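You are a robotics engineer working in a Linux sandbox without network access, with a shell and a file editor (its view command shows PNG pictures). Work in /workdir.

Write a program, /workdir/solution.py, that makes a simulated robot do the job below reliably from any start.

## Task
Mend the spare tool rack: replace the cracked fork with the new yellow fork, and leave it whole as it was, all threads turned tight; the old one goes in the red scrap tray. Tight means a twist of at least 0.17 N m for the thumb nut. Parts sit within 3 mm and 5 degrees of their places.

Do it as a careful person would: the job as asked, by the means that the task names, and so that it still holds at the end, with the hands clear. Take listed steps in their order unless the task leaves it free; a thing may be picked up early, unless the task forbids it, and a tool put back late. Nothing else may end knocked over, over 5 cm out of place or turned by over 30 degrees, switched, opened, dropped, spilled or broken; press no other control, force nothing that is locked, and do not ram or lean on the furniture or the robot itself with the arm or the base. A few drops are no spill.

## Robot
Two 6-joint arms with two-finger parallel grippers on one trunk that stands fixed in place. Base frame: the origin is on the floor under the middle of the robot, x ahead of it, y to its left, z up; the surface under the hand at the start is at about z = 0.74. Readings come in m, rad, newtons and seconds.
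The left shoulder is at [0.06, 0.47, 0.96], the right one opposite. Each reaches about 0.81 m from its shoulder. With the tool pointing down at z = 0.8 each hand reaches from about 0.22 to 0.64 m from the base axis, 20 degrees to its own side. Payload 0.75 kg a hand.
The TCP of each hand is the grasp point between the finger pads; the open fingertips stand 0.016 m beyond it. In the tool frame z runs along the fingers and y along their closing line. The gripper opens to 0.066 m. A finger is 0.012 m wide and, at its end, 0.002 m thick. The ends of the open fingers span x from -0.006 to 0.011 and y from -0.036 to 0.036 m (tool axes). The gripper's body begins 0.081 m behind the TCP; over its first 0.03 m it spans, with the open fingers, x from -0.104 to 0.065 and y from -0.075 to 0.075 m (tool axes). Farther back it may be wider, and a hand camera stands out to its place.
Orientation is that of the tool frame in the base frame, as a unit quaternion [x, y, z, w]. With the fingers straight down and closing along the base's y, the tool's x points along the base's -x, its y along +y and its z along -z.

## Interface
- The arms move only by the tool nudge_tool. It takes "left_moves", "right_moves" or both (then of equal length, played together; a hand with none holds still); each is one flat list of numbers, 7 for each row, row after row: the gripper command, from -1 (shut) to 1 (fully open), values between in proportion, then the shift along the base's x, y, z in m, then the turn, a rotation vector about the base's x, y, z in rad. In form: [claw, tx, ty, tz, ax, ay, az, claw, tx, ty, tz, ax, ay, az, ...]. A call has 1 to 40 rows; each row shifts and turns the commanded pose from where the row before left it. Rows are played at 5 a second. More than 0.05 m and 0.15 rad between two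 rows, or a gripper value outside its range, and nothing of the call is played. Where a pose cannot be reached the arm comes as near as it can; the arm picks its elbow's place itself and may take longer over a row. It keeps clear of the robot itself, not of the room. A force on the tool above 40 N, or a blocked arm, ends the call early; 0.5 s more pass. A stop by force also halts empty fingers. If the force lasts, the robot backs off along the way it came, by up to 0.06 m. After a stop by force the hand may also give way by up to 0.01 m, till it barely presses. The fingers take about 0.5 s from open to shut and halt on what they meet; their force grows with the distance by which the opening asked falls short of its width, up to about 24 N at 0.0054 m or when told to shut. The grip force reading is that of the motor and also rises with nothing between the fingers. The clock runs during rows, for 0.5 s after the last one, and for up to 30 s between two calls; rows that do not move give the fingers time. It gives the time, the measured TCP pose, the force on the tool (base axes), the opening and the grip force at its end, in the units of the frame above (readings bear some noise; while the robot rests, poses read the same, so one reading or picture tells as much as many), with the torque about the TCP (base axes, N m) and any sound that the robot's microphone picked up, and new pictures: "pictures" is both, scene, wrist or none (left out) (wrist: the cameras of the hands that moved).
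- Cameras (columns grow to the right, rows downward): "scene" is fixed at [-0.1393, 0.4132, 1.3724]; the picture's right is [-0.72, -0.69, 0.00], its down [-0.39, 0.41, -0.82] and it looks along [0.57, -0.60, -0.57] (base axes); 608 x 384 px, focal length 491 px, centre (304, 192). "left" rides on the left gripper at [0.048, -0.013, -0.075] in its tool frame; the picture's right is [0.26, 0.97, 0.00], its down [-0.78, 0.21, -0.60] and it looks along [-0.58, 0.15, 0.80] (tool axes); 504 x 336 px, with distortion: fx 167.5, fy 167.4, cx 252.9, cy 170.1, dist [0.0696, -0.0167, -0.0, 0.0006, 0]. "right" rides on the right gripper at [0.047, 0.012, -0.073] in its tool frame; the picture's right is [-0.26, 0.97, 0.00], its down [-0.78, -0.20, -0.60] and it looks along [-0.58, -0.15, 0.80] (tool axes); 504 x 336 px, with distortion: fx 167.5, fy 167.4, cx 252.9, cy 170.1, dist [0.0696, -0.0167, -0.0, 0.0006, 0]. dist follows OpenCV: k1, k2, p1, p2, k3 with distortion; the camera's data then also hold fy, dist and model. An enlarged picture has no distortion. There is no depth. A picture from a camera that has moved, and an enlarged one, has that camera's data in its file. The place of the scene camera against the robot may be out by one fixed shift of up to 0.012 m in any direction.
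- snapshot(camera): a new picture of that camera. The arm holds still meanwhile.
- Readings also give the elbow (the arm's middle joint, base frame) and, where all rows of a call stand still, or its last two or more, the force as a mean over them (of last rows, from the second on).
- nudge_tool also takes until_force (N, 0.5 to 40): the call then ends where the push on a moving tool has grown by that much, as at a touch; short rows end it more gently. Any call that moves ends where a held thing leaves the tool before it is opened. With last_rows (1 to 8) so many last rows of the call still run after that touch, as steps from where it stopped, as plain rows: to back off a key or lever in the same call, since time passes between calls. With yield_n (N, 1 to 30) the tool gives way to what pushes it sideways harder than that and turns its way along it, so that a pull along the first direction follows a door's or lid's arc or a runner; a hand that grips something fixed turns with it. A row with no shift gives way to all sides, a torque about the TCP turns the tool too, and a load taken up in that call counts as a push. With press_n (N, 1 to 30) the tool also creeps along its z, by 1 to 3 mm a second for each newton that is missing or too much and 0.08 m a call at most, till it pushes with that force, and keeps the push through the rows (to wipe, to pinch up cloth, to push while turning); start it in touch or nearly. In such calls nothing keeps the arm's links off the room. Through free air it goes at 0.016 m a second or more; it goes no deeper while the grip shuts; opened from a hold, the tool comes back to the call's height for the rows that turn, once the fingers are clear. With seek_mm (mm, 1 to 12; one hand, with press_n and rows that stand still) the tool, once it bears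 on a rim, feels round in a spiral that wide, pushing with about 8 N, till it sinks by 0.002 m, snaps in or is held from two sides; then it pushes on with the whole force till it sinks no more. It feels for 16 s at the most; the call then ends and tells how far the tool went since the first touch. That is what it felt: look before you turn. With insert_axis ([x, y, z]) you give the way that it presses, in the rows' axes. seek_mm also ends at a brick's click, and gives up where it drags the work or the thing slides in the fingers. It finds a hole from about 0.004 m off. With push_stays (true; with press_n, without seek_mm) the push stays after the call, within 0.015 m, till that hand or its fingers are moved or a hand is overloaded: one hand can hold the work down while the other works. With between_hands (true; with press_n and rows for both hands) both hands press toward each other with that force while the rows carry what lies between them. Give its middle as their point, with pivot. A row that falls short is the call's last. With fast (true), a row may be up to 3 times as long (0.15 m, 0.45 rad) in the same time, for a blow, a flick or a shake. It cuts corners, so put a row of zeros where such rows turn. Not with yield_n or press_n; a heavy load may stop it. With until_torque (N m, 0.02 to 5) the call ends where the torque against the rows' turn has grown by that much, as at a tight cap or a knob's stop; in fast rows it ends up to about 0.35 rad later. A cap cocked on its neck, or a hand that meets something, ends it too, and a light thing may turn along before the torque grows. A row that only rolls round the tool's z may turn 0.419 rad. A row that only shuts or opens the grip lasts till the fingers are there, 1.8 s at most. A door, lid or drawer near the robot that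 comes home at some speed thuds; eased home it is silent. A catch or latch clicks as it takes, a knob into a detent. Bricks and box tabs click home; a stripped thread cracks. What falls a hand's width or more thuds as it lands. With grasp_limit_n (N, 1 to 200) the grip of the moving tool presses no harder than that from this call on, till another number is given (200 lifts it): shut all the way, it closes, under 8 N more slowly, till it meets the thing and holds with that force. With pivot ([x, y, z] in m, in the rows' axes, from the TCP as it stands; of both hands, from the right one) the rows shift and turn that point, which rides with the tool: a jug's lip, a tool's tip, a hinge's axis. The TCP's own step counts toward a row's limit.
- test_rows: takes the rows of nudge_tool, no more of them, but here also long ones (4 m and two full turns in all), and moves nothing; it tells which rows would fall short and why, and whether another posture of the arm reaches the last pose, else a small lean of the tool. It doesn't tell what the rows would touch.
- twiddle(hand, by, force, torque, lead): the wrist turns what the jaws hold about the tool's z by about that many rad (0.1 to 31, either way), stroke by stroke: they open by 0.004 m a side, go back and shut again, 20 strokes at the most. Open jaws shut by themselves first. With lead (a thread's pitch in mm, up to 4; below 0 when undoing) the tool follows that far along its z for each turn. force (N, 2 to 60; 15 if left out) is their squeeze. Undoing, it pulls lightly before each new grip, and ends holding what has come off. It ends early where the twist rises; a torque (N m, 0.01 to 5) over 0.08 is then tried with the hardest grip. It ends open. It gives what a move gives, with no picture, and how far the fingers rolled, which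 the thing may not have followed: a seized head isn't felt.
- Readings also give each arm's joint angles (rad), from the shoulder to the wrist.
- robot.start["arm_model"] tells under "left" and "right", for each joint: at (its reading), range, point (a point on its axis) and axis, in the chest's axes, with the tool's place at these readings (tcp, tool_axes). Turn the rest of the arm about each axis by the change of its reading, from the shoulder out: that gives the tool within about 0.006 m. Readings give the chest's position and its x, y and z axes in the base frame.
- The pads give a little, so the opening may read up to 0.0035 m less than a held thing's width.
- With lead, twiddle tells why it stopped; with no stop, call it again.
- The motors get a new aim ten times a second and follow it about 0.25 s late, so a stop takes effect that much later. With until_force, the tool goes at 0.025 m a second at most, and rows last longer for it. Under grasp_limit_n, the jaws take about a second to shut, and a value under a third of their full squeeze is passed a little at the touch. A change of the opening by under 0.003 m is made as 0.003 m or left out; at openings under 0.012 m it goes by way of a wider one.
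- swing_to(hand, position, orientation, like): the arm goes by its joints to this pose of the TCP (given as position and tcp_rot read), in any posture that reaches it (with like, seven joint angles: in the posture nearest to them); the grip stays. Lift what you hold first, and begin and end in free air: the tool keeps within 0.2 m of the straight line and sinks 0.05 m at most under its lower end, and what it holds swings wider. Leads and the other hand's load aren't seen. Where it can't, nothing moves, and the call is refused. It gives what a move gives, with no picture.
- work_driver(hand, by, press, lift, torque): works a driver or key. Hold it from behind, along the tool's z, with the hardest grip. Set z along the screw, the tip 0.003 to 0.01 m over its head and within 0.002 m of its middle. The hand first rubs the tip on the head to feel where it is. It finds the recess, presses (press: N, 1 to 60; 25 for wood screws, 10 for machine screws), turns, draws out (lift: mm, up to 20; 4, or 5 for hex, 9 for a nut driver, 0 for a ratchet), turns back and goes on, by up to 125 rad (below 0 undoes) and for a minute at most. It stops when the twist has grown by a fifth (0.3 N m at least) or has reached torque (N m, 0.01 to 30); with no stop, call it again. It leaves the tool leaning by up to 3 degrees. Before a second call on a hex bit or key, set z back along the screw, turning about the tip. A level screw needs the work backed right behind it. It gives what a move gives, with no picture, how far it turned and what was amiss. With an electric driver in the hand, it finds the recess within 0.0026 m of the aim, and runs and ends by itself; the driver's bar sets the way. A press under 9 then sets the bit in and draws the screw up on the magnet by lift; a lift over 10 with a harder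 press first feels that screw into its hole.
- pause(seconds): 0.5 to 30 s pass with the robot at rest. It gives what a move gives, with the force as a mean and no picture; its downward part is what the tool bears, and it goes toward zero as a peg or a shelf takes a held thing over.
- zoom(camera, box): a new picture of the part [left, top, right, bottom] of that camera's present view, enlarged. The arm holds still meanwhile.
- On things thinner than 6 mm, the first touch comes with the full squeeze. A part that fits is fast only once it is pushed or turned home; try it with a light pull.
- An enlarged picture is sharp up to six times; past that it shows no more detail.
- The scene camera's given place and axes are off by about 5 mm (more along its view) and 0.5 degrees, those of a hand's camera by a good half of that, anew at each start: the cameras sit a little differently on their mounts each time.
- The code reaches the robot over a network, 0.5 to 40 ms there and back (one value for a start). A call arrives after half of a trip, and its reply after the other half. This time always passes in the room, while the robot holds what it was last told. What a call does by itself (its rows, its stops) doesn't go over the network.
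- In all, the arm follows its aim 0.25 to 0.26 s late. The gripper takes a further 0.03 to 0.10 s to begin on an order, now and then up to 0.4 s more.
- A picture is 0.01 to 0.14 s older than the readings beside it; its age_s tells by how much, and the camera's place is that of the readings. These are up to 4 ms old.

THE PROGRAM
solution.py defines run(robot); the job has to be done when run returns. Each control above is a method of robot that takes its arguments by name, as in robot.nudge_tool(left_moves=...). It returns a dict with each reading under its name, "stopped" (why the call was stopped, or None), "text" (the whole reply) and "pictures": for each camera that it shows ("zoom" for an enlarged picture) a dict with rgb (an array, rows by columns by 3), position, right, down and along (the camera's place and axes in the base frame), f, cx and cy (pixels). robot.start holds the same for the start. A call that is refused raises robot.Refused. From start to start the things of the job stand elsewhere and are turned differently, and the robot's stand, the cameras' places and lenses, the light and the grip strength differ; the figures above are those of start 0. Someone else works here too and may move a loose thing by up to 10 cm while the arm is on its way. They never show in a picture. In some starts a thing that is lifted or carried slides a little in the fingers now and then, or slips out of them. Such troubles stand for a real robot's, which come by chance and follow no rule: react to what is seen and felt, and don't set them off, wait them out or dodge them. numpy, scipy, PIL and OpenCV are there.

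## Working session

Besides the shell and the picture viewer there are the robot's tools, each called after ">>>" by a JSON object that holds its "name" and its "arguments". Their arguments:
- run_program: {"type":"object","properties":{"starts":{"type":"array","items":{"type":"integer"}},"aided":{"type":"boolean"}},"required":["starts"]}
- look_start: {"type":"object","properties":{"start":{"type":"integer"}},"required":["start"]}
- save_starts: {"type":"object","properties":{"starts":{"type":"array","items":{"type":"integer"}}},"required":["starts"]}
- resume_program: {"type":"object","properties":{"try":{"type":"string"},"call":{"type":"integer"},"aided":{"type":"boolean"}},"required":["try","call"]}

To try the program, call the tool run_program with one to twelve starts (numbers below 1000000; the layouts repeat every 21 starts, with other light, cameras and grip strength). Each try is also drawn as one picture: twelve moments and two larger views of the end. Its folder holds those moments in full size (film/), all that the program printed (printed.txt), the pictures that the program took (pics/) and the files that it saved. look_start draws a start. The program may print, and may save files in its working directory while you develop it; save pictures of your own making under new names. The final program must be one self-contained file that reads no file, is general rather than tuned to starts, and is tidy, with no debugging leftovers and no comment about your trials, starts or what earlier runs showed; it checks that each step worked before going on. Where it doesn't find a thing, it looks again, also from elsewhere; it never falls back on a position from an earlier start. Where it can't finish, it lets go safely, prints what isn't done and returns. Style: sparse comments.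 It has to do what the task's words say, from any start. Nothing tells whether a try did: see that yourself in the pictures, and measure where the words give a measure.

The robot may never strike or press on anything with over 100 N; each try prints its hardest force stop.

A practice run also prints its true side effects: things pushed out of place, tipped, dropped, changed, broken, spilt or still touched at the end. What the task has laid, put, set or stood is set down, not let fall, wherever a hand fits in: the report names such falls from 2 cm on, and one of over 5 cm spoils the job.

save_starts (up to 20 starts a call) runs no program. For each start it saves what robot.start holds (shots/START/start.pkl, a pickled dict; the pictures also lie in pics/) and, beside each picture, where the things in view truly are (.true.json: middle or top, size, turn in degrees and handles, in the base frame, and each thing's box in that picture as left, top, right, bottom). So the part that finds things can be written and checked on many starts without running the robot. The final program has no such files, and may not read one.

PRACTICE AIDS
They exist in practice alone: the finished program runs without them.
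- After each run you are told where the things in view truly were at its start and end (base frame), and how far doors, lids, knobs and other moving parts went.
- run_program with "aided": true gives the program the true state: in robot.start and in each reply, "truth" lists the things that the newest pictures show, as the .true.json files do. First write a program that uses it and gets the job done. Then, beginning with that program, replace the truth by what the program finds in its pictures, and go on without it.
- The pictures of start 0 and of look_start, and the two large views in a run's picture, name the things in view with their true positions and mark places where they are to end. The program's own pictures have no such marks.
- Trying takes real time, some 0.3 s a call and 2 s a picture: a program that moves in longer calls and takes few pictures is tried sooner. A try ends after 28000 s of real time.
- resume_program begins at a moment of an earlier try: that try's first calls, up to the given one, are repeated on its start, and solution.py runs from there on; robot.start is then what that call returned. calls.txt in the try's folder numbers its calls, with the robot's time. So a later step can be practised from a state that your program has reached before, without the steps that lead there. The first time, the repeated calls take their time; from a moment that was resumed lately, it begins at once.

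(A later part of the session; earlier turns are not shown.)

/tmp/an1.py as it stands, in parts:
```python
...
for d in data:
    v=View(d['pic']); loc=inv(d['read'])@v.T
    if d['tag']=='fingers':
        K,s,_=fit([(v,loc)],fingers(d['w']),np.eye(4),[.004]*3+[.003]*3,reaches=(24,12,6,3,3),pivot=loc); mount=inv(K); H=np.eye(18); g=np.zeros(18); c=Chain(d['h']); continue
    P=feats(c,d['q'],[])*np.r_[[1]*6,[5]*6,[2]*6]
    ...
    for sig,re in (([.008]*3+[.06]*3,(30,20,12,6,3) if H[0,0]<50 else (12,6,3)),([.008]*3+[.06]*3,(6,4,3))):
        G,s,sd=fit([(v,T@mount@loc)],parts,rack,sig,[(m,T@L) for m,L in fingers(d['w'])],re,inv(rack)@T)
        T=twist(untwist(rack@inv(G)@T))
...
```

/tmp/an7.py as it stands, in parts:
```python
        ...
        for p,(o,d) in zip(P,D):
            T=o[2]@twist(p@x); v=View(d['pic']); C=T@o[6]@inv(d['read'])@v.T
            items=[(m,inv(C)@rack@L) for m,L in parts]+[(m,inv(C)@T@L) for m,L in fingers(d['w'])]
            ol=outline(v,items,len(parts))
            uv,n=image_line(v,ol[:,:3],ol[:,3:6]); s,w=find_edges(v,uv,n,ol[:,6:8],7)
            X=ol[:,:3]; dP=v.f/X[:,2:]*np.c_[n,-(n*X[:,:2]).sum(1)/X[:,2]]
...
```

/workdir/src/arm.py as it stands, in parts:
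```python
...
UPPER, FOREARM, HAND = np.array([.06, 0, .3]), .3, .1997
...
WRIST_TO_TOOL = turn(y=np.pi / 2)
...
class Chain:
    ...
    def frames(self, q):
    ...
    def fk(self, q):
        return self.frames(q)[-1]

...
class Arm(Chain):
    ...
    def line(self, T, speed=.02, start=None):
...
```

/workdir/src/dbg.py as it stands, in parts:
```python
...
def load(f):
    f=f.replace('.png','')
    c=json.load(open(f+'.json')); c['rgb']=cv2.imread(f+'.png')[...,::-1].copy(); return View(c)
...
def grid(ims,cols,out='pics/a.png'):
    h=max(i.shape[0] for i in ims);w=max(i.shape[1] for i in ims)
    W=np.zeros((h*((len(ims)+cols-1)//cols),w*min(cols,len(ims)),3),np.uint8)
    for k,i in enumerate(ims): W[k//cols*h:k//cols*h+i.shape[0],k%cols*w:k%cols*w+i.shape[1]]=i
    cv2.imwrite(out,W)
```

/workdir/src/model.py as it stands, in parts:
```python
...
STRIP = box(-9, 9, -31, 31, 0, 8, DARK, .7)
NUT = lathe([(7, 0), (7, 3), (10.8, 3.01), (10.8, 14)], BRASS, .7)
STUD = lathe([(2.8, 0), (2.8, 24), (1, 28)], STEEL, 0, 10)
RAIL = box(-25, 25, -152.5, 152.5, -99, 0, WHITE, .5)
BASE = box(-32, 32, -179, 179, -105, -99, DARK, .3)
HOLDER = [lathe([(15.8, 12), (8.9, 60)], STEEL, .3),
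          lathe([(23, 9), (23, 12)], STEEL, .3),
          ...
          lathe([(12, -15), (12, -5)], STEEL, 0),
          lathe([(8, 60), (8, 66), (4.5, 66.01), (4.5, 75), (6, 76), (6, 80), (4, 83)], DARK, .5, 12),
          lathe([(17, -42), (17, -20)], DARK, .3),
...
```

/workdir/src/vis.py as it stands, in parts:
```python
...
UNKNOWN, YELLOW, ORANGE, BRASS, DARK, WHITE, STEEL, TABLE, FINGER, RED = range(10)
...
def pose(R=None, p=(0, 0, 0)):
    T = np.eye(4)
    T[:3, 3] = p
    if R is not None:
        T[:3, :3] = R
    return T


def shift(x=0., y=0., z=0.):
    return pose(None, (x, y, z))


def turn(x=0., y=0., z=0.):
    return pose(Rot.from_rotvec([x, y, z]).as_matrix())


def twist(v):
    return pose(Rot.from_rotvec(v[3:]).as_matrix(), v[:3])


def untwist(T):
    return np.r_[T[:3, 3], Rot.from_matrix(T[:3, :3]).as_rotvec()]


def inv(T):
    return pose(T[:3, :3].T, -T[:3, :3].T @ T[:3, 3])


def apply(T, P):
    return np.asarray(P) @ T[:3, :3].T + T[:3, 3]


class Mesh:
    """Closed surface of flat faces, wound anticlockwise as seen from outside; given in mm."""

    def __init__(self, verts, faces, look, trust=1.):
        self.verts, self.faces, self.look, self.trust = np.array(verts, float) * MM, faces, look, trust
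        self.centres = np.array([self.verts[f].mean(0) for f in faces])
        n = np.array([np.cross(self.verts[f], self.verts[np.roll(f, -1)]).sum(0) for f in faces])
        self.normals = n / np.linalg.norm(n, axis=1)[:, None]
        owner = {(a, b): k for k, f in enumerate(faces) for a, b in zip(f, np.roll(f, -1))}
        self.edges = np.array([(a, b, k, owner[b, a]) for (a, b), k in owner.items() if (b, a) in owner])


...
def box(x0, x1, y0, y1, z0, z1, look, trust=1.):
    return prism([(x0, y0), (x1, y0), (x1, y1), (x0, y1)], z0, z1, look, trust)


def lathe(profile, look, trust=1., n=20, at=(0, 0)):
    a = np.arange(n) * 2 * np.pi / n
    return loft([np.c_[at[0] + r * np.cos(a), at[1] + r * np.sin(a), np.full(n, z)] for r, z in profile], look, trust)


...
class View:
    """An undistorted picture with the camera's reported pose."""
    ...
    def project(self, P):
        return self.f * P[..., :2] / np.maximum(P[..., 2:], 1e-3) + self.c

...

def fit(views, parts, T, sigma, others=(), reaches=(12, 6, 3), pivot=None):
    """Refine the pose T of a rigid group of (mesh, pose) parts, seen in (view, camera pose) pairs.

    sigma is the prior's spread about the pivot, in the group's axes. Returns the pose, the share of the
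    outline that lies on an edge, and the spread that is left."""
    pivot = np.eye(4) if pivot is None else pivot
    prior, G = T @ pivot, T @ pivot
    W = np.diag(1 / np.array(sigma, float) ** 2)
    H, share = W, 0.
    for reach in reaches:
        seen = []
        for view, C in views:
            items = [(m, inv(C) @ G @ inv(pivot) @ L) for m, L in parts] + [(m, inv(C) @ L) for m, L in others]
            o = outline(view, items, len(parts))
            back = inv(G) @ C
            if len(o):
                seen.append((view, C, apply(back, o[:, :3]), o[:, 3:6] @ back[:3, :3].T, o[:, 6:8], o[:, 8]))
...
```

View /workdir/pics/a.png

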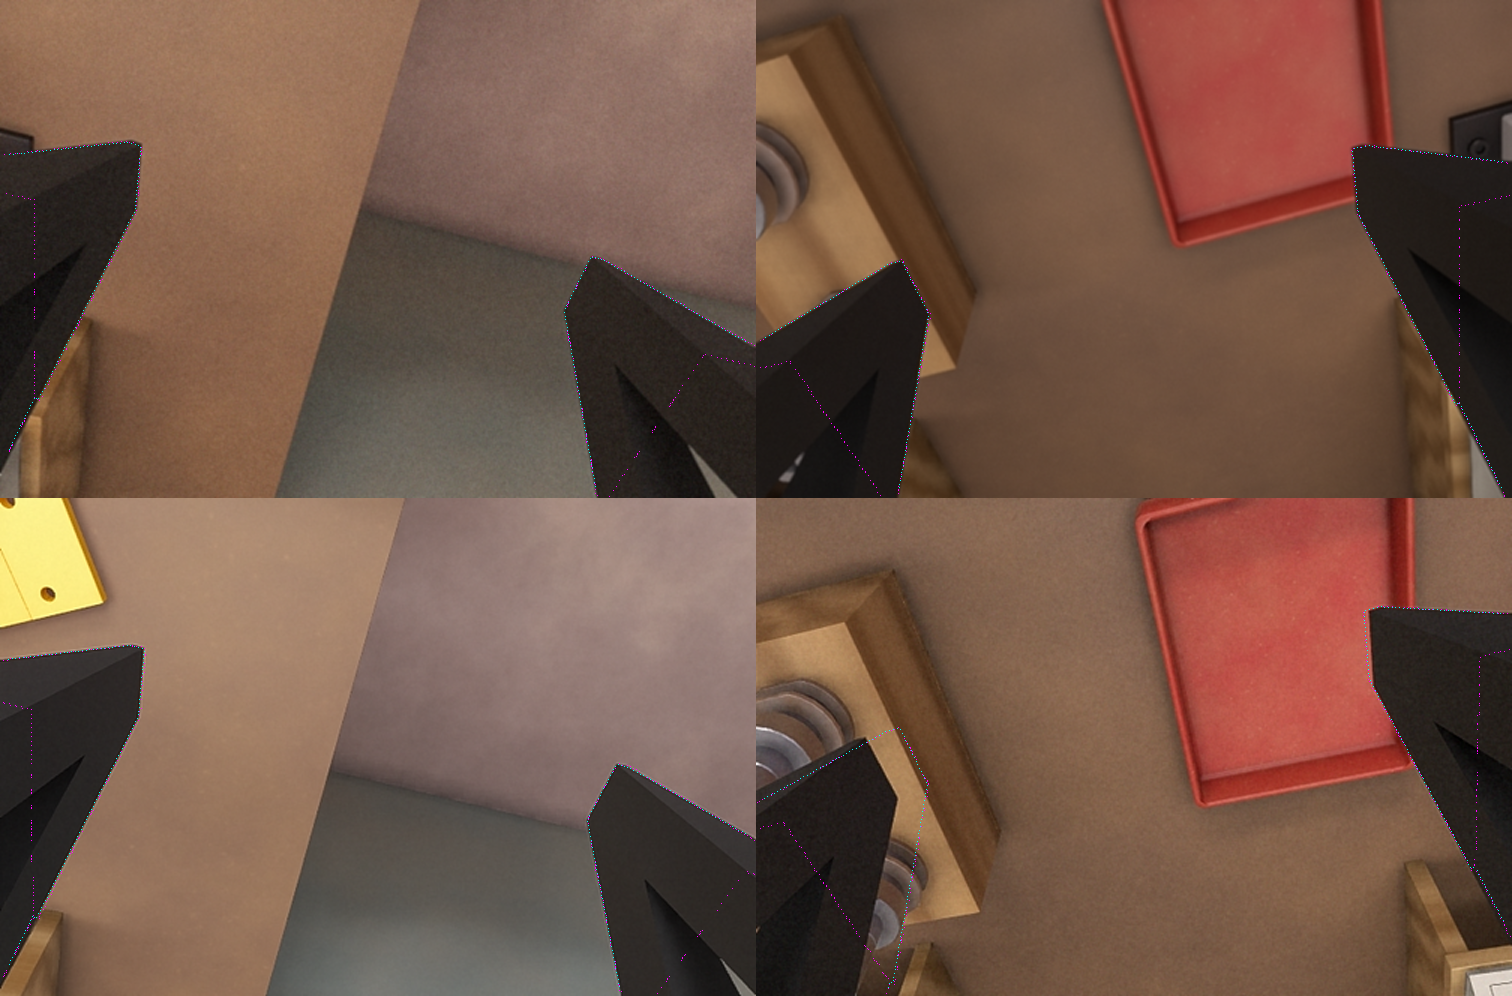

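```bash
cd /workdir; cat > /tmp/an9.py <<'EOF'
import sys,pickle; sys.path.insert(0,'src')
from eye import *
np.set_printoptions(precision=1, suppress=True, linewidth=170)
for st in (0,1,2,3,4,5,6,7):
    s=pickle.load(open(f'shots/{st}/start.pkl','rb'))
    for h in ('left','right'):
        c=Chain(h); q=np.delete(s[h+'_joint angles'],2)
        read=pose(Rot.from_quat(s[h+'_tcp_rot']).as_matrix(),s[h+'_position'])
        v=View(s['pictures'][h]); m=s['arm_model'][h]
        print(st,h[0],'read-fk',untwist(inv(c.fk(q))@read)*1000,'cam',(inv(read)@v.T)[:3,3]*1000,'tcp',(inv(read)@np.r_[np.array(m['tcp'])+s['chest position'],1])[:3]*1000)
print(s['arm_model']['right'])
EOF
python3 /tmp/an9.py
```

```text
0 l read-fk [ 0.3  0.   0.2 -1.2 -1.6 -0.3] cam [ 47.  -12.4 -75.2] tcp [ 0.1 -0.1  0.1]
0 r read-fk [ 0.2 -0.3  0.4 -1.6  0.2  1. ] cam [ 47.2  11.9 -73.5] tcp [ 0.1 -0.1  0.1]
1 l read-fk [0.2 0.  0.3 0.2 0.3 0.1] cam [ 48.3 -12.2 -74.9] tcp [-0.1 -0.2 -0.1]
1 r read-fk [ 0.2 -0.6 -0.5 -0.9 -2.5  0. ] cam [ 47.9  12.8 -74.9] tcp [ 0.   0.1 -0.1]
2 l read-fk [ 0.5 -0.2 -0.3 -0.2 -0.8 -0. ] cam [ 47.6 -12.8 -74.8] tcp [0.1 0.2 0.2]
2 r read-fk [ 0.  -0.5 -0.6 -1.8 -0.3  1. ] cam [ 48.8  12.6 -74.8] tcp [0.2 0.1 0.2]
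3 l read-fk [ 0.5  0.2 -0.  -1.7  1.5  0.3] cam [ 49.2 -12.7 -74.7] tcp [ 0.1 -0.1  0.3]
3 r read-fk [ 0.6 -0.4 -0.  -0.2 -0.7 -1. ] cam [ 48.2  13.  -74.9] tcp [0.1 0.  0. ]
4 l read-fk [ 0.7  0.3 -0.7  0.5 -1.2 -0. ] cam [ 49.1 -12.9 -75.2] tcp [0.  0.1 0. ]
4 r read-fk [ 0.1 -0.2 -0.1 -1.6 -1.9  1. ] cam [ 48.1  13.3 -75.1] tcp [ 0.   0.1 -0.1]
5 l read-fk [ 0.3  0.1 -0.7  0.9 -4.1 -1. ] cam [ 48.9 -13.  -75.1] tcp [-0.2 -0.1 -0. ]
5 r read-fk [ 0.4 -0.3 -0.8 -2.4 -1.8  0. ] cam [ 48.6  13.3 -74.6] tcp [-0.1 -0.2  0. ]
6 l read-fk [-0.   0.2  0.3  0.1 -1.4 -0.5] cam [ 49.  -13.4 -75. ] tcp [-0.1  0.1 -0.1]
6 r read-fk [ 0.3  0.1 -0.  -2.  -1.7 -0. ] cam [ 48.2  13.2 -75.1] tcp [-0.2 -0.1 -0.2]
7 l read-fk [ 0.5  0.4 -0.5  0.7 -0.2  0. ] cam [ 48.1 -11.6 -75.1] tcp [-0.   0.1  0.1]
7 r read-fk [-0.  -0.1 -0.7 -1.4 -2.8  0. ] cam [ 48.1  12.8 -74.4] tcp [0.2 0.  0.3]
{'at': [0.91176, 0.31748, 0.0, 1.30533, -0.0007, 1.5317, 0.90914], 'range': [[-3.05433, 3.05433], [-1.81514, 1.22173], [0.0, 0.0], [0.03491, 3.10669], [-3.05433, 3.05433], [-1.8326, 2.19911], [-3.05433, 3.05433]], 'point': [[0.06, -0.47, -0.0481], [0.06, -0.47, 0.0], [0.06, -0.47, 0.0], [0.152, -0.3512, 0.2664], [0.2743, -0.1933, 0.256], [0.3355, -0.1144, 0.2508], [0.3347, -0.1155, 0.146]], 'axis': [[0.0, 0.0, 1.0], [-0.7905, 0.6124, 0.0], [0.0, 0.0, 0.0], [-0.7905, 0.6124, 0.0], [0.6116, 0.7895, -0.0521], [-0.7906, 0.6124, -0.0006], [-0.0075, -0.0107, -0.9999]], 'slides': [False, False, False, False, False, False, False], 'tcp': [0.3341, -0.1165, 0.0511], 'tool_axes': [[-1.0, -0.0018, 0.0067], [-0.0019, 0.9999, -0.0107], [-0.0067, -0.0107, -0.9999]]}
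```

```bash
cd /workdir
cat > /tmp/an10.py <<'EOF'
import sys,pickle; sys.path.insert(0,'src')
from eye import *
np.set_printoptions(precision=2, suppress=True, linewidth=170)
AX=[2,1,1,0,1,0]
def arms(c,q):
    F=c.frames(q); T=F[-1]; F=F[:5]+[T@inv(WRIST_TO_TOOL)@shift(-HAND)]
    pts=[(1,F[2][:3,3]),(2,F[3][:3,3]),(4,apply(T,[0,0,-.1])),(5,apply(T,[.1,0,-HAND]))]
    sg=[c.sign,1,1,c.sign,1,c.sign]
    return np.array([[sg[j]*np.cross(p-F[j][:3,3],[0,0,-1])@F[j][:3,AX[j]]*(k>=j) for k,p in pts] for j in range(6)])
for st in '07':
    rack,_,logs=pickle.load(open(f'runs/011_start{st}/log.pkl','rb'))
    for h in ('left','right'):
        c=Chain(h); L=logs[h]; A=np.array([arms(c,l[4]) for l in L]); d=np.array([l[4]-l[0] for l in L]); lag=np.array([l[4]-l[2] for l in L])*1000
        for j in range(6):
            ok=abs(d[:,j])>.03
            lev={0:[],1:[A[:,1,1]],2:[A[:,2,2]],3:[A[:,3,2]],4:[A[:,4,2]],5:[A[:,5,3]]}[j]
            X=np.c_[tuple([np.ones(len(L)),-np.sign(d[:,j])]+lev+[-abs(v)*np.sign(d[:,j]) for v in lev]+[-d[:,j]])][ok]
            x=np.linalg.lstsq(X,lag[ok,j],rcond=None)[0]
            print(st,h[0],j,x,'res %.2f'%(lag[ok,j]-X@x).std(),'lev',[(v.min().round(2),v.max().round(2)) for v in lev])
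EOF
python3 /tmp/an10.py
```

```text
0 l 0 [ 1.41  1.84 -1.6 ] res 3.51 lev []
0 l 1 [-5.96  6.42 58.22 29.18  1.99] res 3.91 lev [(np.float64(0.11), np.float64(0.56))]
0 l 2 [-35.67 -24.79 135.38  93.28   4.37] res 9.26 lev [(np.float64(0.29), np.float64(0.38))]
0 l 3 [ 0.4   1.4  59.96 35.97 -0.74] res 3.09 lev [(np.float64(-0.02), np.float64(0.07))]
0 l 4 [  3.14   2.51 -32.94  47.26   1.48] res 5.88 lev [(np.float64(-0.0), np.float64(0.08))]
0 l 5 [ -0.06   1.83 -45.88 -43.46   1.58] res 4.41 lev [(np.float64(-0.05), np.float64(0.05))]
0 r 0 [-4.11  1.53  2.07] res 4.64 lev []
0 r 1 [ 2.19  8.83 38.69 24.69 -0.64] res 3.31 lev [(np.float64(0.08), np.float64(0.56))]
0 r 2 [ 34.69   4.22 -69.98   7.63   3.14] res 6.51 lev [(np.float64(0.3), np.float64(0.36))]
0 r 3 [ 2.18  1.47 74.81  3.75  3.07] res 3.47 lev [(np.float64(-0.04), np.float64(0.06))]
0 r 4 [ -4.98   3.56 104.75   0.09  -2.23] res 4.37 lev [(np.float64(-0.0), np.float64(0.07))]
0 r 5 [ -2.98   1.74 -18.73   3.58   1.91] res 5.64 lev [(np.float64(-0.06), np.float64(0.05))]
7 l 0 [ 1.71  0.34 16.17] res 4.79 lev []
7 l 1 [-0.66  4.59 61.35 33.52 -6.26] res 5.23 lev [(np.float64(0.14), np.float64(0.57))]
7 l 2 [-46.11 -29.42 134.95 115.88  -0.84] res 9.15 lev [(np.float64(0.3), np.float64(0.37))]
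7 l 3 [ -2.77   4.39 233.69 -88.03   3.31] res 7.04 lev [(np.float64(-0.03), np.float64(0.07))]
7 l 4 [ 6.9   1.77  1.16 96.9  -0.33] res 6.66 lev [(np.float64(-0.0), np.float64(0.07))]
7 l 5 [  -0.56    6.11  -77.1  -154.71    5.26] res 9.75 lev [(np.float64(-0.05), np.float64(0.05))]
7 r 0 [ 0.92  0.55 10.9 ] res 12.34 lev []
7 r 1 [-3.11  6.56 63.89 30.54  1.65] res 4.15 lev [(np.float64(0.02), np.float64(0.56))]
7 r 2 [  0.89  21.57  11.39 -46.77   2.41] res 6.97 lev [(np.float64(0.3), np.float64(0.37))]
7 r 3 [   2.3    -3.39 -178.94  111.78   24.29] res 10.08 lev [(np.float64(-0.02), np.float64(0.06))]
7 r 4 [ -1.06   1.47  72.22 -50.75   4.96] res 6.13 lev [(np.float64(-0.0), np.float64(0.08))]
7 r 5 [  0.26   2.21 -49.2  -52.89   3.38] res 12.68 lev [(np.float64(-0.06), np.float64(0.05))]
```

```bash
cd /workdir; cat > /tmp/an11.py <<'EOF'
import sys,pickle; sys.path.insert(0,'src')
from eye import *
np.set_printoptions(precision=0, suppress=True, linewidth=170)
rack,_,logs=pickle.load(open(f'runs/011_start7/log.pkl','rb'))
c=Chain('right')
for i,l in enumerate(logs['right']):
    if i%2==0 or 30<i<46: print(i,np.round(l[4]*100),'d',(l[4]-l[0])*100,'lag',(l[4]-l[2])*1000,'cart',untwist(c.fk(l[4]))[:3]*1000-untwist(c.fk(l[2]))[:3]*1000)
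EOF
python3 /tmp/an11.py
```

```text
0 [ 99.  53. 103. -23. 150.  16.] d [ 46.  76. -80. -22.  -7. -37.] lag [-3. -4. 26.  6. -1.  1.] cart [-2. -4. -7.]
2 [ 76.  53. 113.  22.  85. -94.] d [-28.   0.  -0.  70. -13. -84.] lag [ 3.  3. 21. -7. -1.  4.] cart [ -3.  -2. -10.]
4 [ 81.  56. 110.  15.  78.  79.] d [ -1. -22.  53.  15. -81. 127.] lag [ 2. 52. -7. -1. 14. -5.] cart [  1.   2. -32.]
6 [110.  73.  77. -64. 142. 150.] d [ 17.  17. -16. -60.  -1. 221.] lag [-1. 11.  6.  6.  1. -9.] cart [ -1.  -0. -10.]
8 [104.  45. 135. -70.  83.  57.] d [-15. -23.  50.  -6. -64. -77.] lag [ 4. 47. -2.  4.  5. -3.] cart [ -1.   3. -27.]
10 [ 99.  82.  61. -56. 142.  59.] d [ 19.  13. -18. -59.  20. -30.] lag [-2.  4. 16.  7. -5.  2.] cart [-0. -1. -9.]
12 [ 95.  52. 103. -12. 151. 147.] d [-21. -32.  51.  43.  16. 110.] lag [  3.  53. -12.   0.   5.  -4.] cart [  1.   4. -23.]
14 [100.  48. 107. -29. 141.  75.] d [ -1. -12.   7.  31.  24.  12.] lag [ 2. 48. -2.  3. -3. -2.] cart [  1.   5. -25.]
16 [ 87.  23. 159.  -0.  65. -42.] d [ -10.  -33.   52.   50.  -36. -173.] lag [  4.  41.   1. -11.   3.   8.] cart [  0.   2. -23.]
18 [100.  78.  63. -59. 153. 148.] d [ 16.   6.  -2. -51. -10.  76.] lag [ 1.  0. 20.  5. -6.  7.] cart [-1.  0. -7.]
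20 [102.  42. 117. -26. 130. 183.] d [ -2.   3. -20.  10.  62.  41.] lag [ 4.  3. 14. -2. -0.  1.] cart [-3. -1. -6.]
22 [ 87.  71.  82.  -3. 102. -91.] d [ -14.   10.  -10.   33.  -40. -313.] lag [ 1. 14. -3.  0.  8. -2.] cart [-1.  0. -9.]
24 [ 96.  62.  87. -28. 157. 186.] d [  3.  34. -63. -51.  87. 141.] lag [-1.  6. 11.  3. -1. -2.] cart [-1. -1. -7.]
26 [ 86.  22. 165.  -7.  56. 114.] d [ -4. -14.  27.  24. -24. 133.] lag [ 2. 49. -9.  2.  5. -5.] cart [  1.   4. -23.]
28 [ 96.  70.  70. -19. 166. 147.] d [  1.  19. -40. -20.  72.  61.] lag [ 1.  8.  9. -2. -1. -3.] cart [-1. -0. -7.]
30 [112.  78.  77. -73. 127. 114.] d [ 20.   4.  15. -67. -44. 158.] lag [-2. 10.  2.  6. -5. -6.] cart [ 0.  1. -8.]
31 [101.  31. 137. -32. 105. 107.] d [-11. -47.  61.  41. -22.  -7.] lag [ 4. 47. -2. -7.  3.  5.] cart [  1.   3. -24.]
32 [ 79.  51. 114.  11.  84.  87.] d [-23.  20. -23.  43. -21. -20.] lag [ 1.  1. 25.  0. -6. -6.] cart [ -3.  -2. -11.]
33 [107.  72.  76. -32. 123. 110.] d [ 28.  21. -38. -43.  40.  22.] lag [ -6.   6.  23.   8. -15.  -4.] cart [  2.  -2. -12.]
34 [ 82.  69.  75.  -8. 143. -12.] d [ -25.   -3.   -1.   24.   20. -122.] lag [  3.  64. -17.  -2.  13.   1.] cart [  2.   4. -32.]
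35 [112.  34. 139. -59. 100. 132.] d [ 29. -35.  64. -51. -43. 144.] lag [-2. 45.  1.  4.  2.  2.] cart [  1.   2. -25.]
36 [ 52. -28. 183.  -0. 157.  52.] d [-60. -62.  44.  59.  56. -80.] lag [-2. 30.  0. -3. -9. -3.] cart [ 5.  2. -8.]
37 [ 62. -51. 218. -29.  80.  45.] d [ 10. -23.  35. -29. -77.  -6.] lag [-2. 22. -1.  8.  4. -3.] cart [ 1.  1. -7.]
38 [ 62. -21. 197. -25.  98.  57.] d [  1.  29. -21.   4.  18.  12.] lag [ 4. -3. 20. -2. -8.  0.] cart [-3. -1. -6.]
39 [ 70. -21. 190. -15. 118.  48.] d [  8.   0.  -7.  10.  20. -10.] lag [ 3.  9.  7. -8. -0. 10.] cart [-0. -1. -5.]
40 [ 87.   3. 143. -39. 152. 116.] d [ 16.  24. -47. -24.  34.  68.] lag [-4. -0. 18.  6. -7. -8.] cart [-0. -2. -6.]
41 [ 51. -34. 221.  -0.  46.  -1.] d [ -36.  -37.   79.   39. -106. -117.] lag [ -3.  29.  -4.   4.  10. -10.] cart [  2.   0. -11.]
42 [ 82.  -1. 156. -17. 151. 108.] d [ 31.  33. -65. -17. 104. 109.] lag [-5. -1. 18.  7. -9. -5.] cart [-1. -2. -5.]
43 [ 37. -18. 181. -25. 128.  87.] d [-44. -16.  25.  -8. -23. -21.] lag [ 4. 28.  4.  6. -1.  1.] cart [  1.   3. -12.]
44 [ 54.  -6. 172.  -9. 129.  44.] d [ 16.  12.  -9.  16.   1. -43.] lag [ 1.  4. 10.  0. -0.  5.] cart [-2. -1. -5.]
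45 [ 24. -59. 225. -16.  97.  32.] d [-30. -52.  53.  -7. -31. -12.] lag [15. 25. -3. -7.  6. 19.] cart [ 1.  3. -6.]
46 [110. -42. 235. -89.  93. 149.] d [ 86.  17.  10. -73.  -4. 117.] lag [-4. -1. -0.  9. -1. -4.] cart [-0. -1. -1.]
48 [ 52. -45. 214. -37.  96.  70.] d [ 34.  73. -23. -25. -14.  55.] lag [-4.  4. 11.  5. -4. -4.] cart [-1. -1. -6.]
50 [ 98. -39. 214. -56. 135. 156.] d [ 64.  63. -36. -39.  54. 134.] lag [ -4.  -1.  12.   8.  -5. -10.] cart [-2. -2. -4.]
52 [ 99. -40. 191. -31. 156. 133.] d [109.  34. -44. -30.  83. 132.] lag [-1. -7. 15.  6. -2. -5.] cart [-2. -2. -3.]
54 [ 61. -18. 192. -29. 105.  73.] d [ 15. -18.  26. -28. -36.  68.] lag [-2. 28.  4.  1.  1. -1.] cart [  1.  -0. -12.]
56 [ 56. -40. 202. -41.  79.  58.] d [ 43. -19.  20. -38. -46.  50.] lag [ 2. 27. -3.  4. 11. -2.] cart [  2.   2. -10.]
58 [ 43. -31. 184.  -8. 117.  19.] d [-28.  46. -62.  35.  50. -41.] lag [ -8.  -1.  13.  10.  -3. -15.] cart [-1. -2. -5.]
60 [ 25. -15. 171.  -5. 149.  49.] d [-81.  19. -20.  43.   3. -91.] lag [ -2.  -5.  26.   0. -13.  -6.] cart [-3. -1. -6.]
62 [ 52. -27. 184.   0. 157.  51.] d [-60.   1. -14.  35.  32. -63.] lag [-4. -0. 15.  1. -6. -3.] cart [-1. -2. -4.]
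```

```bash
cd /workdir; cat > /tmp/an12.py <<'EOF'
import sys,pickle; sys.path.insert(0,'src')
from eye import *
from dbg import *
B=[box(-22,38,-75,75,-111,-81,DARK),box(-104,-22,-24,24,-150,-81,DARK),box(30,65,-38,38,-110,-62,DARK),box(-25,25,-25,25,-200,-111,DARK)]
ims=[]
for st in range(20):
    s=pickle.load(open(f'shots/{st}/start.pkl','rb')); v=View(s['pictures']['scene'])
    for h in ('left','right'):
        read=pose(Rot.from_quat(s[h+'_tcp_rot']).as_matrix(),s[h+'_position'])
        uv=v.project(apply(inv(v.T)@read,np.array([0,0,-.09])))
        if not(90<uv[0]<518 and 70<uv[1]<314): continue
        im=cv2.resize((255*(v.rgb[...,::-1]/255)**.55).astype(np.uint8),None,fx=2,fy=2,interpolation=cv2.INTER_CUBIC)
        for m in B:
            p=(v.project(apply(inv(v.T)@read,m.verts))+.5)*2
            for a,b,_,_ in m.edges: cv2.line(im,tuple(p[a].astype(int)),tuple(p[b].astype(int)),(0,255,0),1)
        u,w=(uv*2).astype(int); im=im[max(w-190,0):w+190,max(u-190,0):u+190].copy(); cv2.putText(im,f'{st}{h[0]}',(5,20),0,.6,(0,255,255),1); ims.append(im)
print(len(ims)); grid(ims[:12],4)
EOF
python3 /tmp/an12.py
```

```text
22
```

View /workdir/pics/a.png

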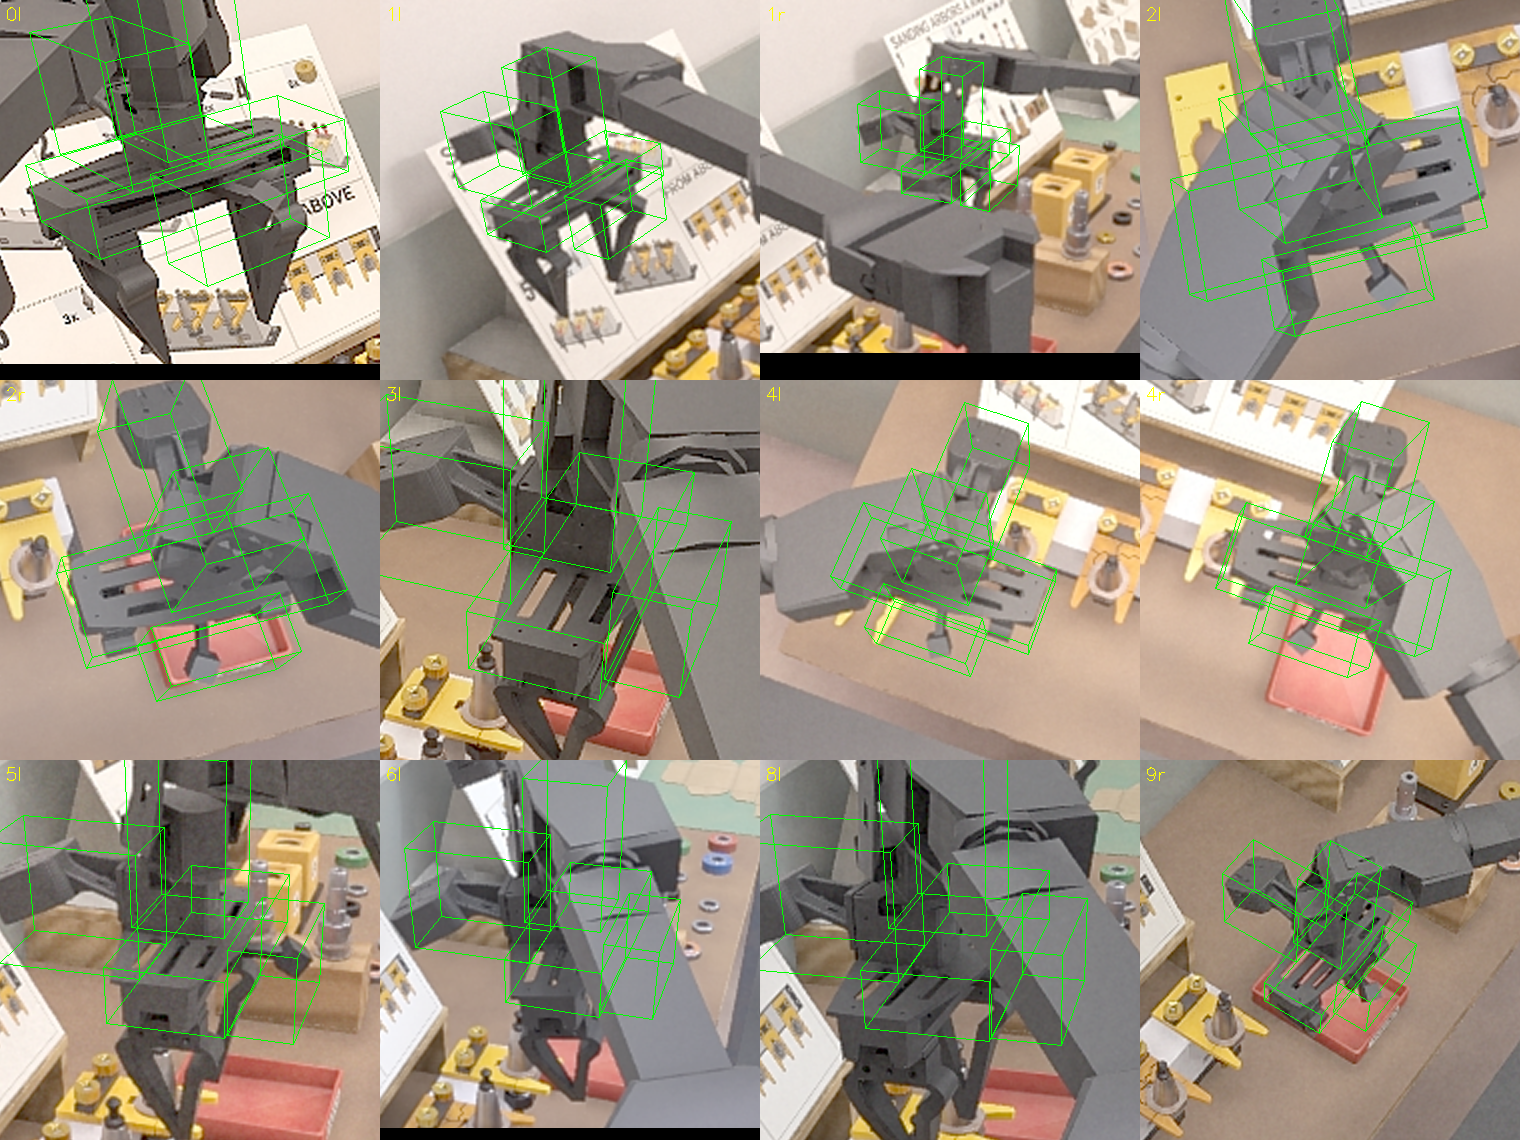

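```bash
cd /workdir
python3 - <<'EOF'
s=open('/workdir/src/vis.py').read()
s=s.replace('''def turn(x=0., y=0., z=0.):
    return pose(Rot.from_rotvec([x, y, z]).as_matrix())


def twist(v):
    return pose(Rot.from_rotvec(v[3:]).as_matrix(), v[:3])
''','''def turn(x=0., y=0., z=0.):
    return pose(cv2.Rodrigues(np.array([x, y, z], float))[0])


def twist(v):
    return pose(turn(*v[3:])[:3, :3], v[:3])
''')
s=s.replace('''    sigma is the prior's spread about the pivot, in the group's axes. Returns the pose, the share of the
    outline that lies on an edge, and the spread that is left."""''','''    spread is the prior's covariance about the pivot. Returns the pose, the share of the outline that lies
    on an edge, and the covariance that is left."""''')
s=s.replace("def fit(views, parts, T, sigma, others","def fit(views, parts, T, spread, others")
s=s.replace("    W = np.diag(1 / np.array(sigma, float) ** 2)\n","    W = np.linalg.inv(spread)\n")
s=s.replace('''class Mesh:''','''def spread_of(*sigmas):
    return np.diag(np.square(sigmas))


class Mesh:''')
open('/workdir/src/vis.py','w').write(s)
s=open('/workdir/src/model.py').read()
s=s.replace("RAIL = box(-25, 25, -152.5, 152.5, -99, 0, WHITE, .5)","RAIL = box(-32, 25, -154, 154, -99, 0, WHITE, .3)")
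s=s.replace("BASE = box(-32, 32, -179, 179, -105, -99, DARK, .3)","BASE = box(-37.5, 32, -179, 179, -105, -99, DARK, .3)")
s=s.replace("NUT = lathe([(7, 0), (7, 3), (10.8, 3.01), (10.8, 14)], BRASS, .7)","NUT = lathe([(9, 0), (9, 2), (11.2, 2.01), (11.2, 14)], BRASS, .7)")
s=s.replace("lathe([(15.8, 12), (8.9, 60)], STEEL, .3)","lathe([(15.4, 12), (8.6, 60)], STEEL, .3)")
s=s.replace("lathe([(8, 60), (8, 66), (4.5, 66.01), (4.5, 75), (6, 76), (6, 80), (4, 83)], DARK, .5, 12)","lathe([(8, 60.5), (7.8, 64.6), (4, 64.61), (4, 74.5), (5.7, 76), (5.7, 79.3), (4, 81.6)], DARK, .5, 12)")
open('/workdir/src/model.py','w').write(s)
EOF
sed -i 's/\[.004\]\*3+\[.003\]\*3/spread_of(*[.004]*3+[.003]*3)/; s/rack,sig,/rack,spread_of(*sig),/' /tmp/an1.py
python3 - <<'EOF'
s=open('/tmp/an1.py').read()
s=s.replace("v=View(d['pic']); loc=inv(d['read'])@v.T","""v=View(d['pic'])
    if d['tag']=='fingers':
        nx=[e for e in data if e['h']==d['h']][1]; loc=inv(nx['read'])@View(nx['pic']).T
    else: loc=inv(d['read'])@v.T""")
s=s.replace("mount=inv(K);","mount=inv(K); print(s,untwist(mount)*1000);")
s=s.replace("reaches=(24,12,6,3,3)","reaches=(36,24,12,6,3,3)")
open('/tmp/an1.py','w').write(s)
EOF
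export OMP_NUM_THREADS=1; python3 /tmp/an1.py 0 | cut -c1-150 & python3 /tmp/an1.py 7 | cut -c1-150; wait; python3 /tmp/an4.py | grep deg | head -4; python3 /tmp/an7.py | cut -c1-140
```

```text
0.9642857142857143 [ 5.1 -0.2 -6.5  0.7 -0.  -1.7]
0.9280575539568345 [ 5.6  1.2 -7.  -1.2 -0.   1.7]
0 [0.88, 0.88, 0.91, 0.92, 0.88, 0.9, 0.91, 0.88, 0.88, 0.9, 0.86, 0.89, 0.92, 0.87, 0.9, 0.82, 0.87, 0.9, 0.86, 0.83, 0.88, 0.88, 0.84, 0.89, 0.87, 0
0.9927007299270073 [ 2.5 -2.6 -1.3  0.   0.3  0.1]
0.9928571428571429 [-3.8  0.2  2.3  0.3 -0.1  0.6]
7 [0.63, 0.92, 0.96, 0.94, 0.9, 0.94, 0.93, 0.91, 0.93, 0.93, 0.91, 0.86, 0.93, 0.9, 0.91, 0.94, 0.94, 0.94, 0.86, 0.95, 0.94, 0.93, 0.88, 0.94, 0.95,
                     | 0.88 mm 0.27 deg | 1.04 mm 0.30 deg | 1.45 mm 0.32 deg | 0.92 mm 0.32 deg
tau                  | 0.87 mm 0.28 deg | 0.98 mm 0.28 deg | 1.48 mm 0.31 deg | 0.88 mm 0.31 deg
tau sgn              | 0.89 mm 0.28 deg | 0.97 mm 0.28 deg | 1.47 mm 0.31 deg | 0.88 mm 0.31 deg
geo                  | 0.86 mm 0.27 deg | 0.90 mm 0.26 deg | 1.39 mm 0.31 deg | 0.91 mm 0.30 deg
0 left [ 0.47  0.17  0.23 -0.74  0.37 -0.45  2.36 -2.44  0.58  1.13  1.01 -1.09 -1.17 -0.01 -0.32  0.41  0.3  -0.13  0.   -0.02  0.13 -0.24 
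0 right [-0.06 -0.07  0.81  0.84 -0.38  0.92 -2.81 -2.87  0.3   1.85  4.05 -1.52 -0.11 -1.04 -0.32 -1.23  0.36  0.27  0.    0.13 -0.96  0.17
7 left [ 1.05  0.72 -0.28 -1.22  3.51 -0.59  8.95 -8.97 -0.14  0.03  4.1  -5.15 -0.32  1.14 -0.27  0.91  0.68 -0.18  0.   -0.23 -0.35 -0.16 
7 right [ 0.2   0.26  0.59 -0.17 -0.25 -1.18 -1.54 -1.6   0.61  1.05  3.53 -0.7   0.34 -0.51  0.07  0.59  0.71 -0.36  0.   -0.14 -0.64 -0.13
('base', 'X', -38, -105) 1275 [0.12 0.25] mad 0.26 raw -0.19 n [-0.93 -0.36] [0.04 0.1 ]
('base', 'X', -37, -105) 969 [0.13 0.38] mad 0.28 raw -0.21 n [-0.92 -0.36] [0.05 0.13]
('base', 'Y', 179, -100) 140 [ 0.24 -0.04] mad 0.43 raw 0.20 n [0.84 0.35] [0.12 0.22]
('fork', 'end', -100, 0) 516 [0.11 0.24] mad 0.31 raw -0.15 n [-0.94 -0.24] [0.05 0.17]
('fork', 'end', -100, 9) 289 [-0.19 -0.24] mad 0.30 raw 0.15 n [-0.92  0.01] [0.08 0.04]
('fork', 'end', 25, 0) 120 [2.22 0.  ] mad 0.87 raw 1.44 n [0.44 0.  ] [0.2 0. ]
('fork', 'end', 25, 9) 2885 [-0.06  0.43] mad 0.29 raw 0.20 n [0.75 0.56] [0.14 0.2 ]
('fork', 'in', -90, 0) 1282 [0.46 1.15] mad 0.29 raw -0.94 n [-0.84 -0.43] [0.11 0.22]
('fork', 'in', -90, 9) 886 [-0.1  -0.92] mad 0.29 raw -0.23 n [-0.88  0.34] [0.09 0.21]
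('fork', 'in', -75, 0) 595 [0.03 1.41] mad 0.36 raw -0.72 n [-0.85 -0.42] [0.1  0.22]
('fork', 'in', -75, 9) 449 [-0.54 -0.88] mad 0.28 raw 0.13 n [-0.88  0.34] [0.09 0.21]
('fork', 'side', -90, 0) 1202 [0.41 0.35] mad 0.43 raw 0.29 n [ 0.91 -0.33] [0.09 0.21]
('fork', 'side', -90, 9) 1471 [ 0.48 -0.55] mad 0.28 raw 0.14 n [0.87 0.43] [0.11 0.22]
('fork', 'side', -60, 0) 2128 [-0.25 -1.21] mad 0.34 raw 0.04 n [ 0.92 -0.32] [0.08 0.2 ]
('fork', 'side', -60, 9) 2191 [-0.19 -0.28] mad 0.39 raw -0.24 n [0.9  0.38] [0.1  0.21]
('fork', 'side', -30, 0) 2036 [-0.28 -0.18] mad 0.22 raw -0.20 n [ 0.92 -0.32] [0.08 0.19]
('fork', 'side', -30, 9) 1664 [-0.23 -2.16] mad 0.27 raw -0.83 n [0.92 0.31] [0.1  0.21]
('fork', 'side', 0, 0) 1695 [-0.31 -0.54] mad 0.21 raw -0.09 n [ 0.92 -0.34] [0.08 0.18]
('fork', 'side', 0, 9) 429 [-0.52 -2.15] mad 0.30 raw -1.24 n [0.88 0.38] [0.12 0.24]
('fork', 'side', 30, 0) 467 [-0.36 -0.47] mad 0.17 raw -0.15 n [ 0.91 -0.37] [0.08 0.16]
('holder0', 'R', 9, 48) 689 [-0.1  -0.01] mad 0.50 raw -0.10 n [0.99 0.14] [0. 0.]
('holder0', 'R', 9, 64) 140 [-0.1  -0.01] mad 0.54 raw -0.10 n [0.99 0.14] [0. 0.]
('holder0', 'R', 12, 32) 778 [-0.54 -0.08] mad 0.80 raw -0.57 n [0.99 0.14] [0. 0.]
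('holder0', 'R', 12, 48) 554 [-0.27 -0.04] mad 0.66 raw -0.30 n [0.99 0.14] [0. 0.]
('holder1', 'R', 24, 8) 3065 [0.63 1.33] mad 0.38 raw 0.10 n [ 0.91 -0.34] [0.09 0.21]
('holder1', 'R', 24, 12) 3677 [ 0.69 -1.48] mad 0.44 raw 0.23 n [0.94 0.29] [0.06 0.18]
('holder5', 'R', 3, 72) 276 [-0.16 -0.  ] mad 0.47 raw -0.13 n [ 0.99 -0.  ] [0.01 0.  ]
('holder5', 'R', 3, 80) 494 [-0.24 -0.06] mad 0.32 raw -0.19 n [0.68 0.72] [0.1  0.09]
('holder5', 'R', 6, 76) 778 [-0.12  0.31] mad 0.30 raw -0.14 n [ 0.94 -0.2 ] [0.09 0.25]
('holder5', 'R', 6, 80) 1073 [ 0.12 -0.38] mad 0.30 raw -0.01 n [0.9  0.38] [0.07 0.19]
('holder5', 'R', 9, 60) 2175 [0.21 0.35] mad 0.24 raw 0.02 n [ 0.86 -0.43] [0.12 0.24]
('holder5', 'R', 9, 64) 1346 [-0.2  -0.27] mad 0.32 raw -0.24 n [0.92 0.28] [0.1  0.24]
('holder6', 'R', 18, -44) 693 [1.13 2.58] mad 0.65 raw 0.04 n [ 0.91 -0.36] [0.07 0.17]
('holder6', 'R', 18, -40) 559 [0.62 1.76] mad 0.70 raw -0.06 n [ 0.93 -0.3 ] [0.07 0.21]
('nut', 'R', 9, 0) 3069 [1.02 0.15] mad 0.39 raw 0.76 n [ 0.82 -0.54] [0.1  0.17]
('nut', 'R', 12, 4) 5148 [-0.52 -0.99] mad 0.41 raw -0.03 n [ 0.86 -0.42] [0.12 0.25]
('nut', 'R', 12, 8) 284 [ 0.1 -0. ] mad 0.60 raw 0.16 n [ 1. -0.] [0. 0.]
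('nut', 'R', 12, 12) 2775 [ 0.6  -0.42] mad 0.59 raw 0.24 n [0.85 0.4 ] [0.14 0.31]
('nut', 'R', 12, 16) 2546 [ 0.53 -0.28] mad 0.47 raw 0.21 n [0.79 0.56] [0.13 0.21]
('rail', 'X', -32, -99) 2075 [-1.72  1.78] mad 0.42 raw 0.95 n [-0.92 -0.36] [0.04 0.11]
('rail', 'Y', 154, 0) 424 [ 0.39 -0.86] mad 0.17 raw -0.05 n [0.83 0.44] [0.1  0.23]
('strip', 'X', -9, 0) 4387 [-0.12  0.07] mad 0.25 raw 0.07 n [-0.83 -0.55] [0.08 0.12]
('strip', 'X', 9, 8) 1420 [-0.93 -3.06] mad 0.35 raw -2.59 n [0.78 0.61] [0.08 0.11]
('strip', 'Y', 31, 0) 1373 [-0.46 -0.62] mad 0.34 raw -0.24 n [ 0.87 -0.22] [0.13 0.26]
```

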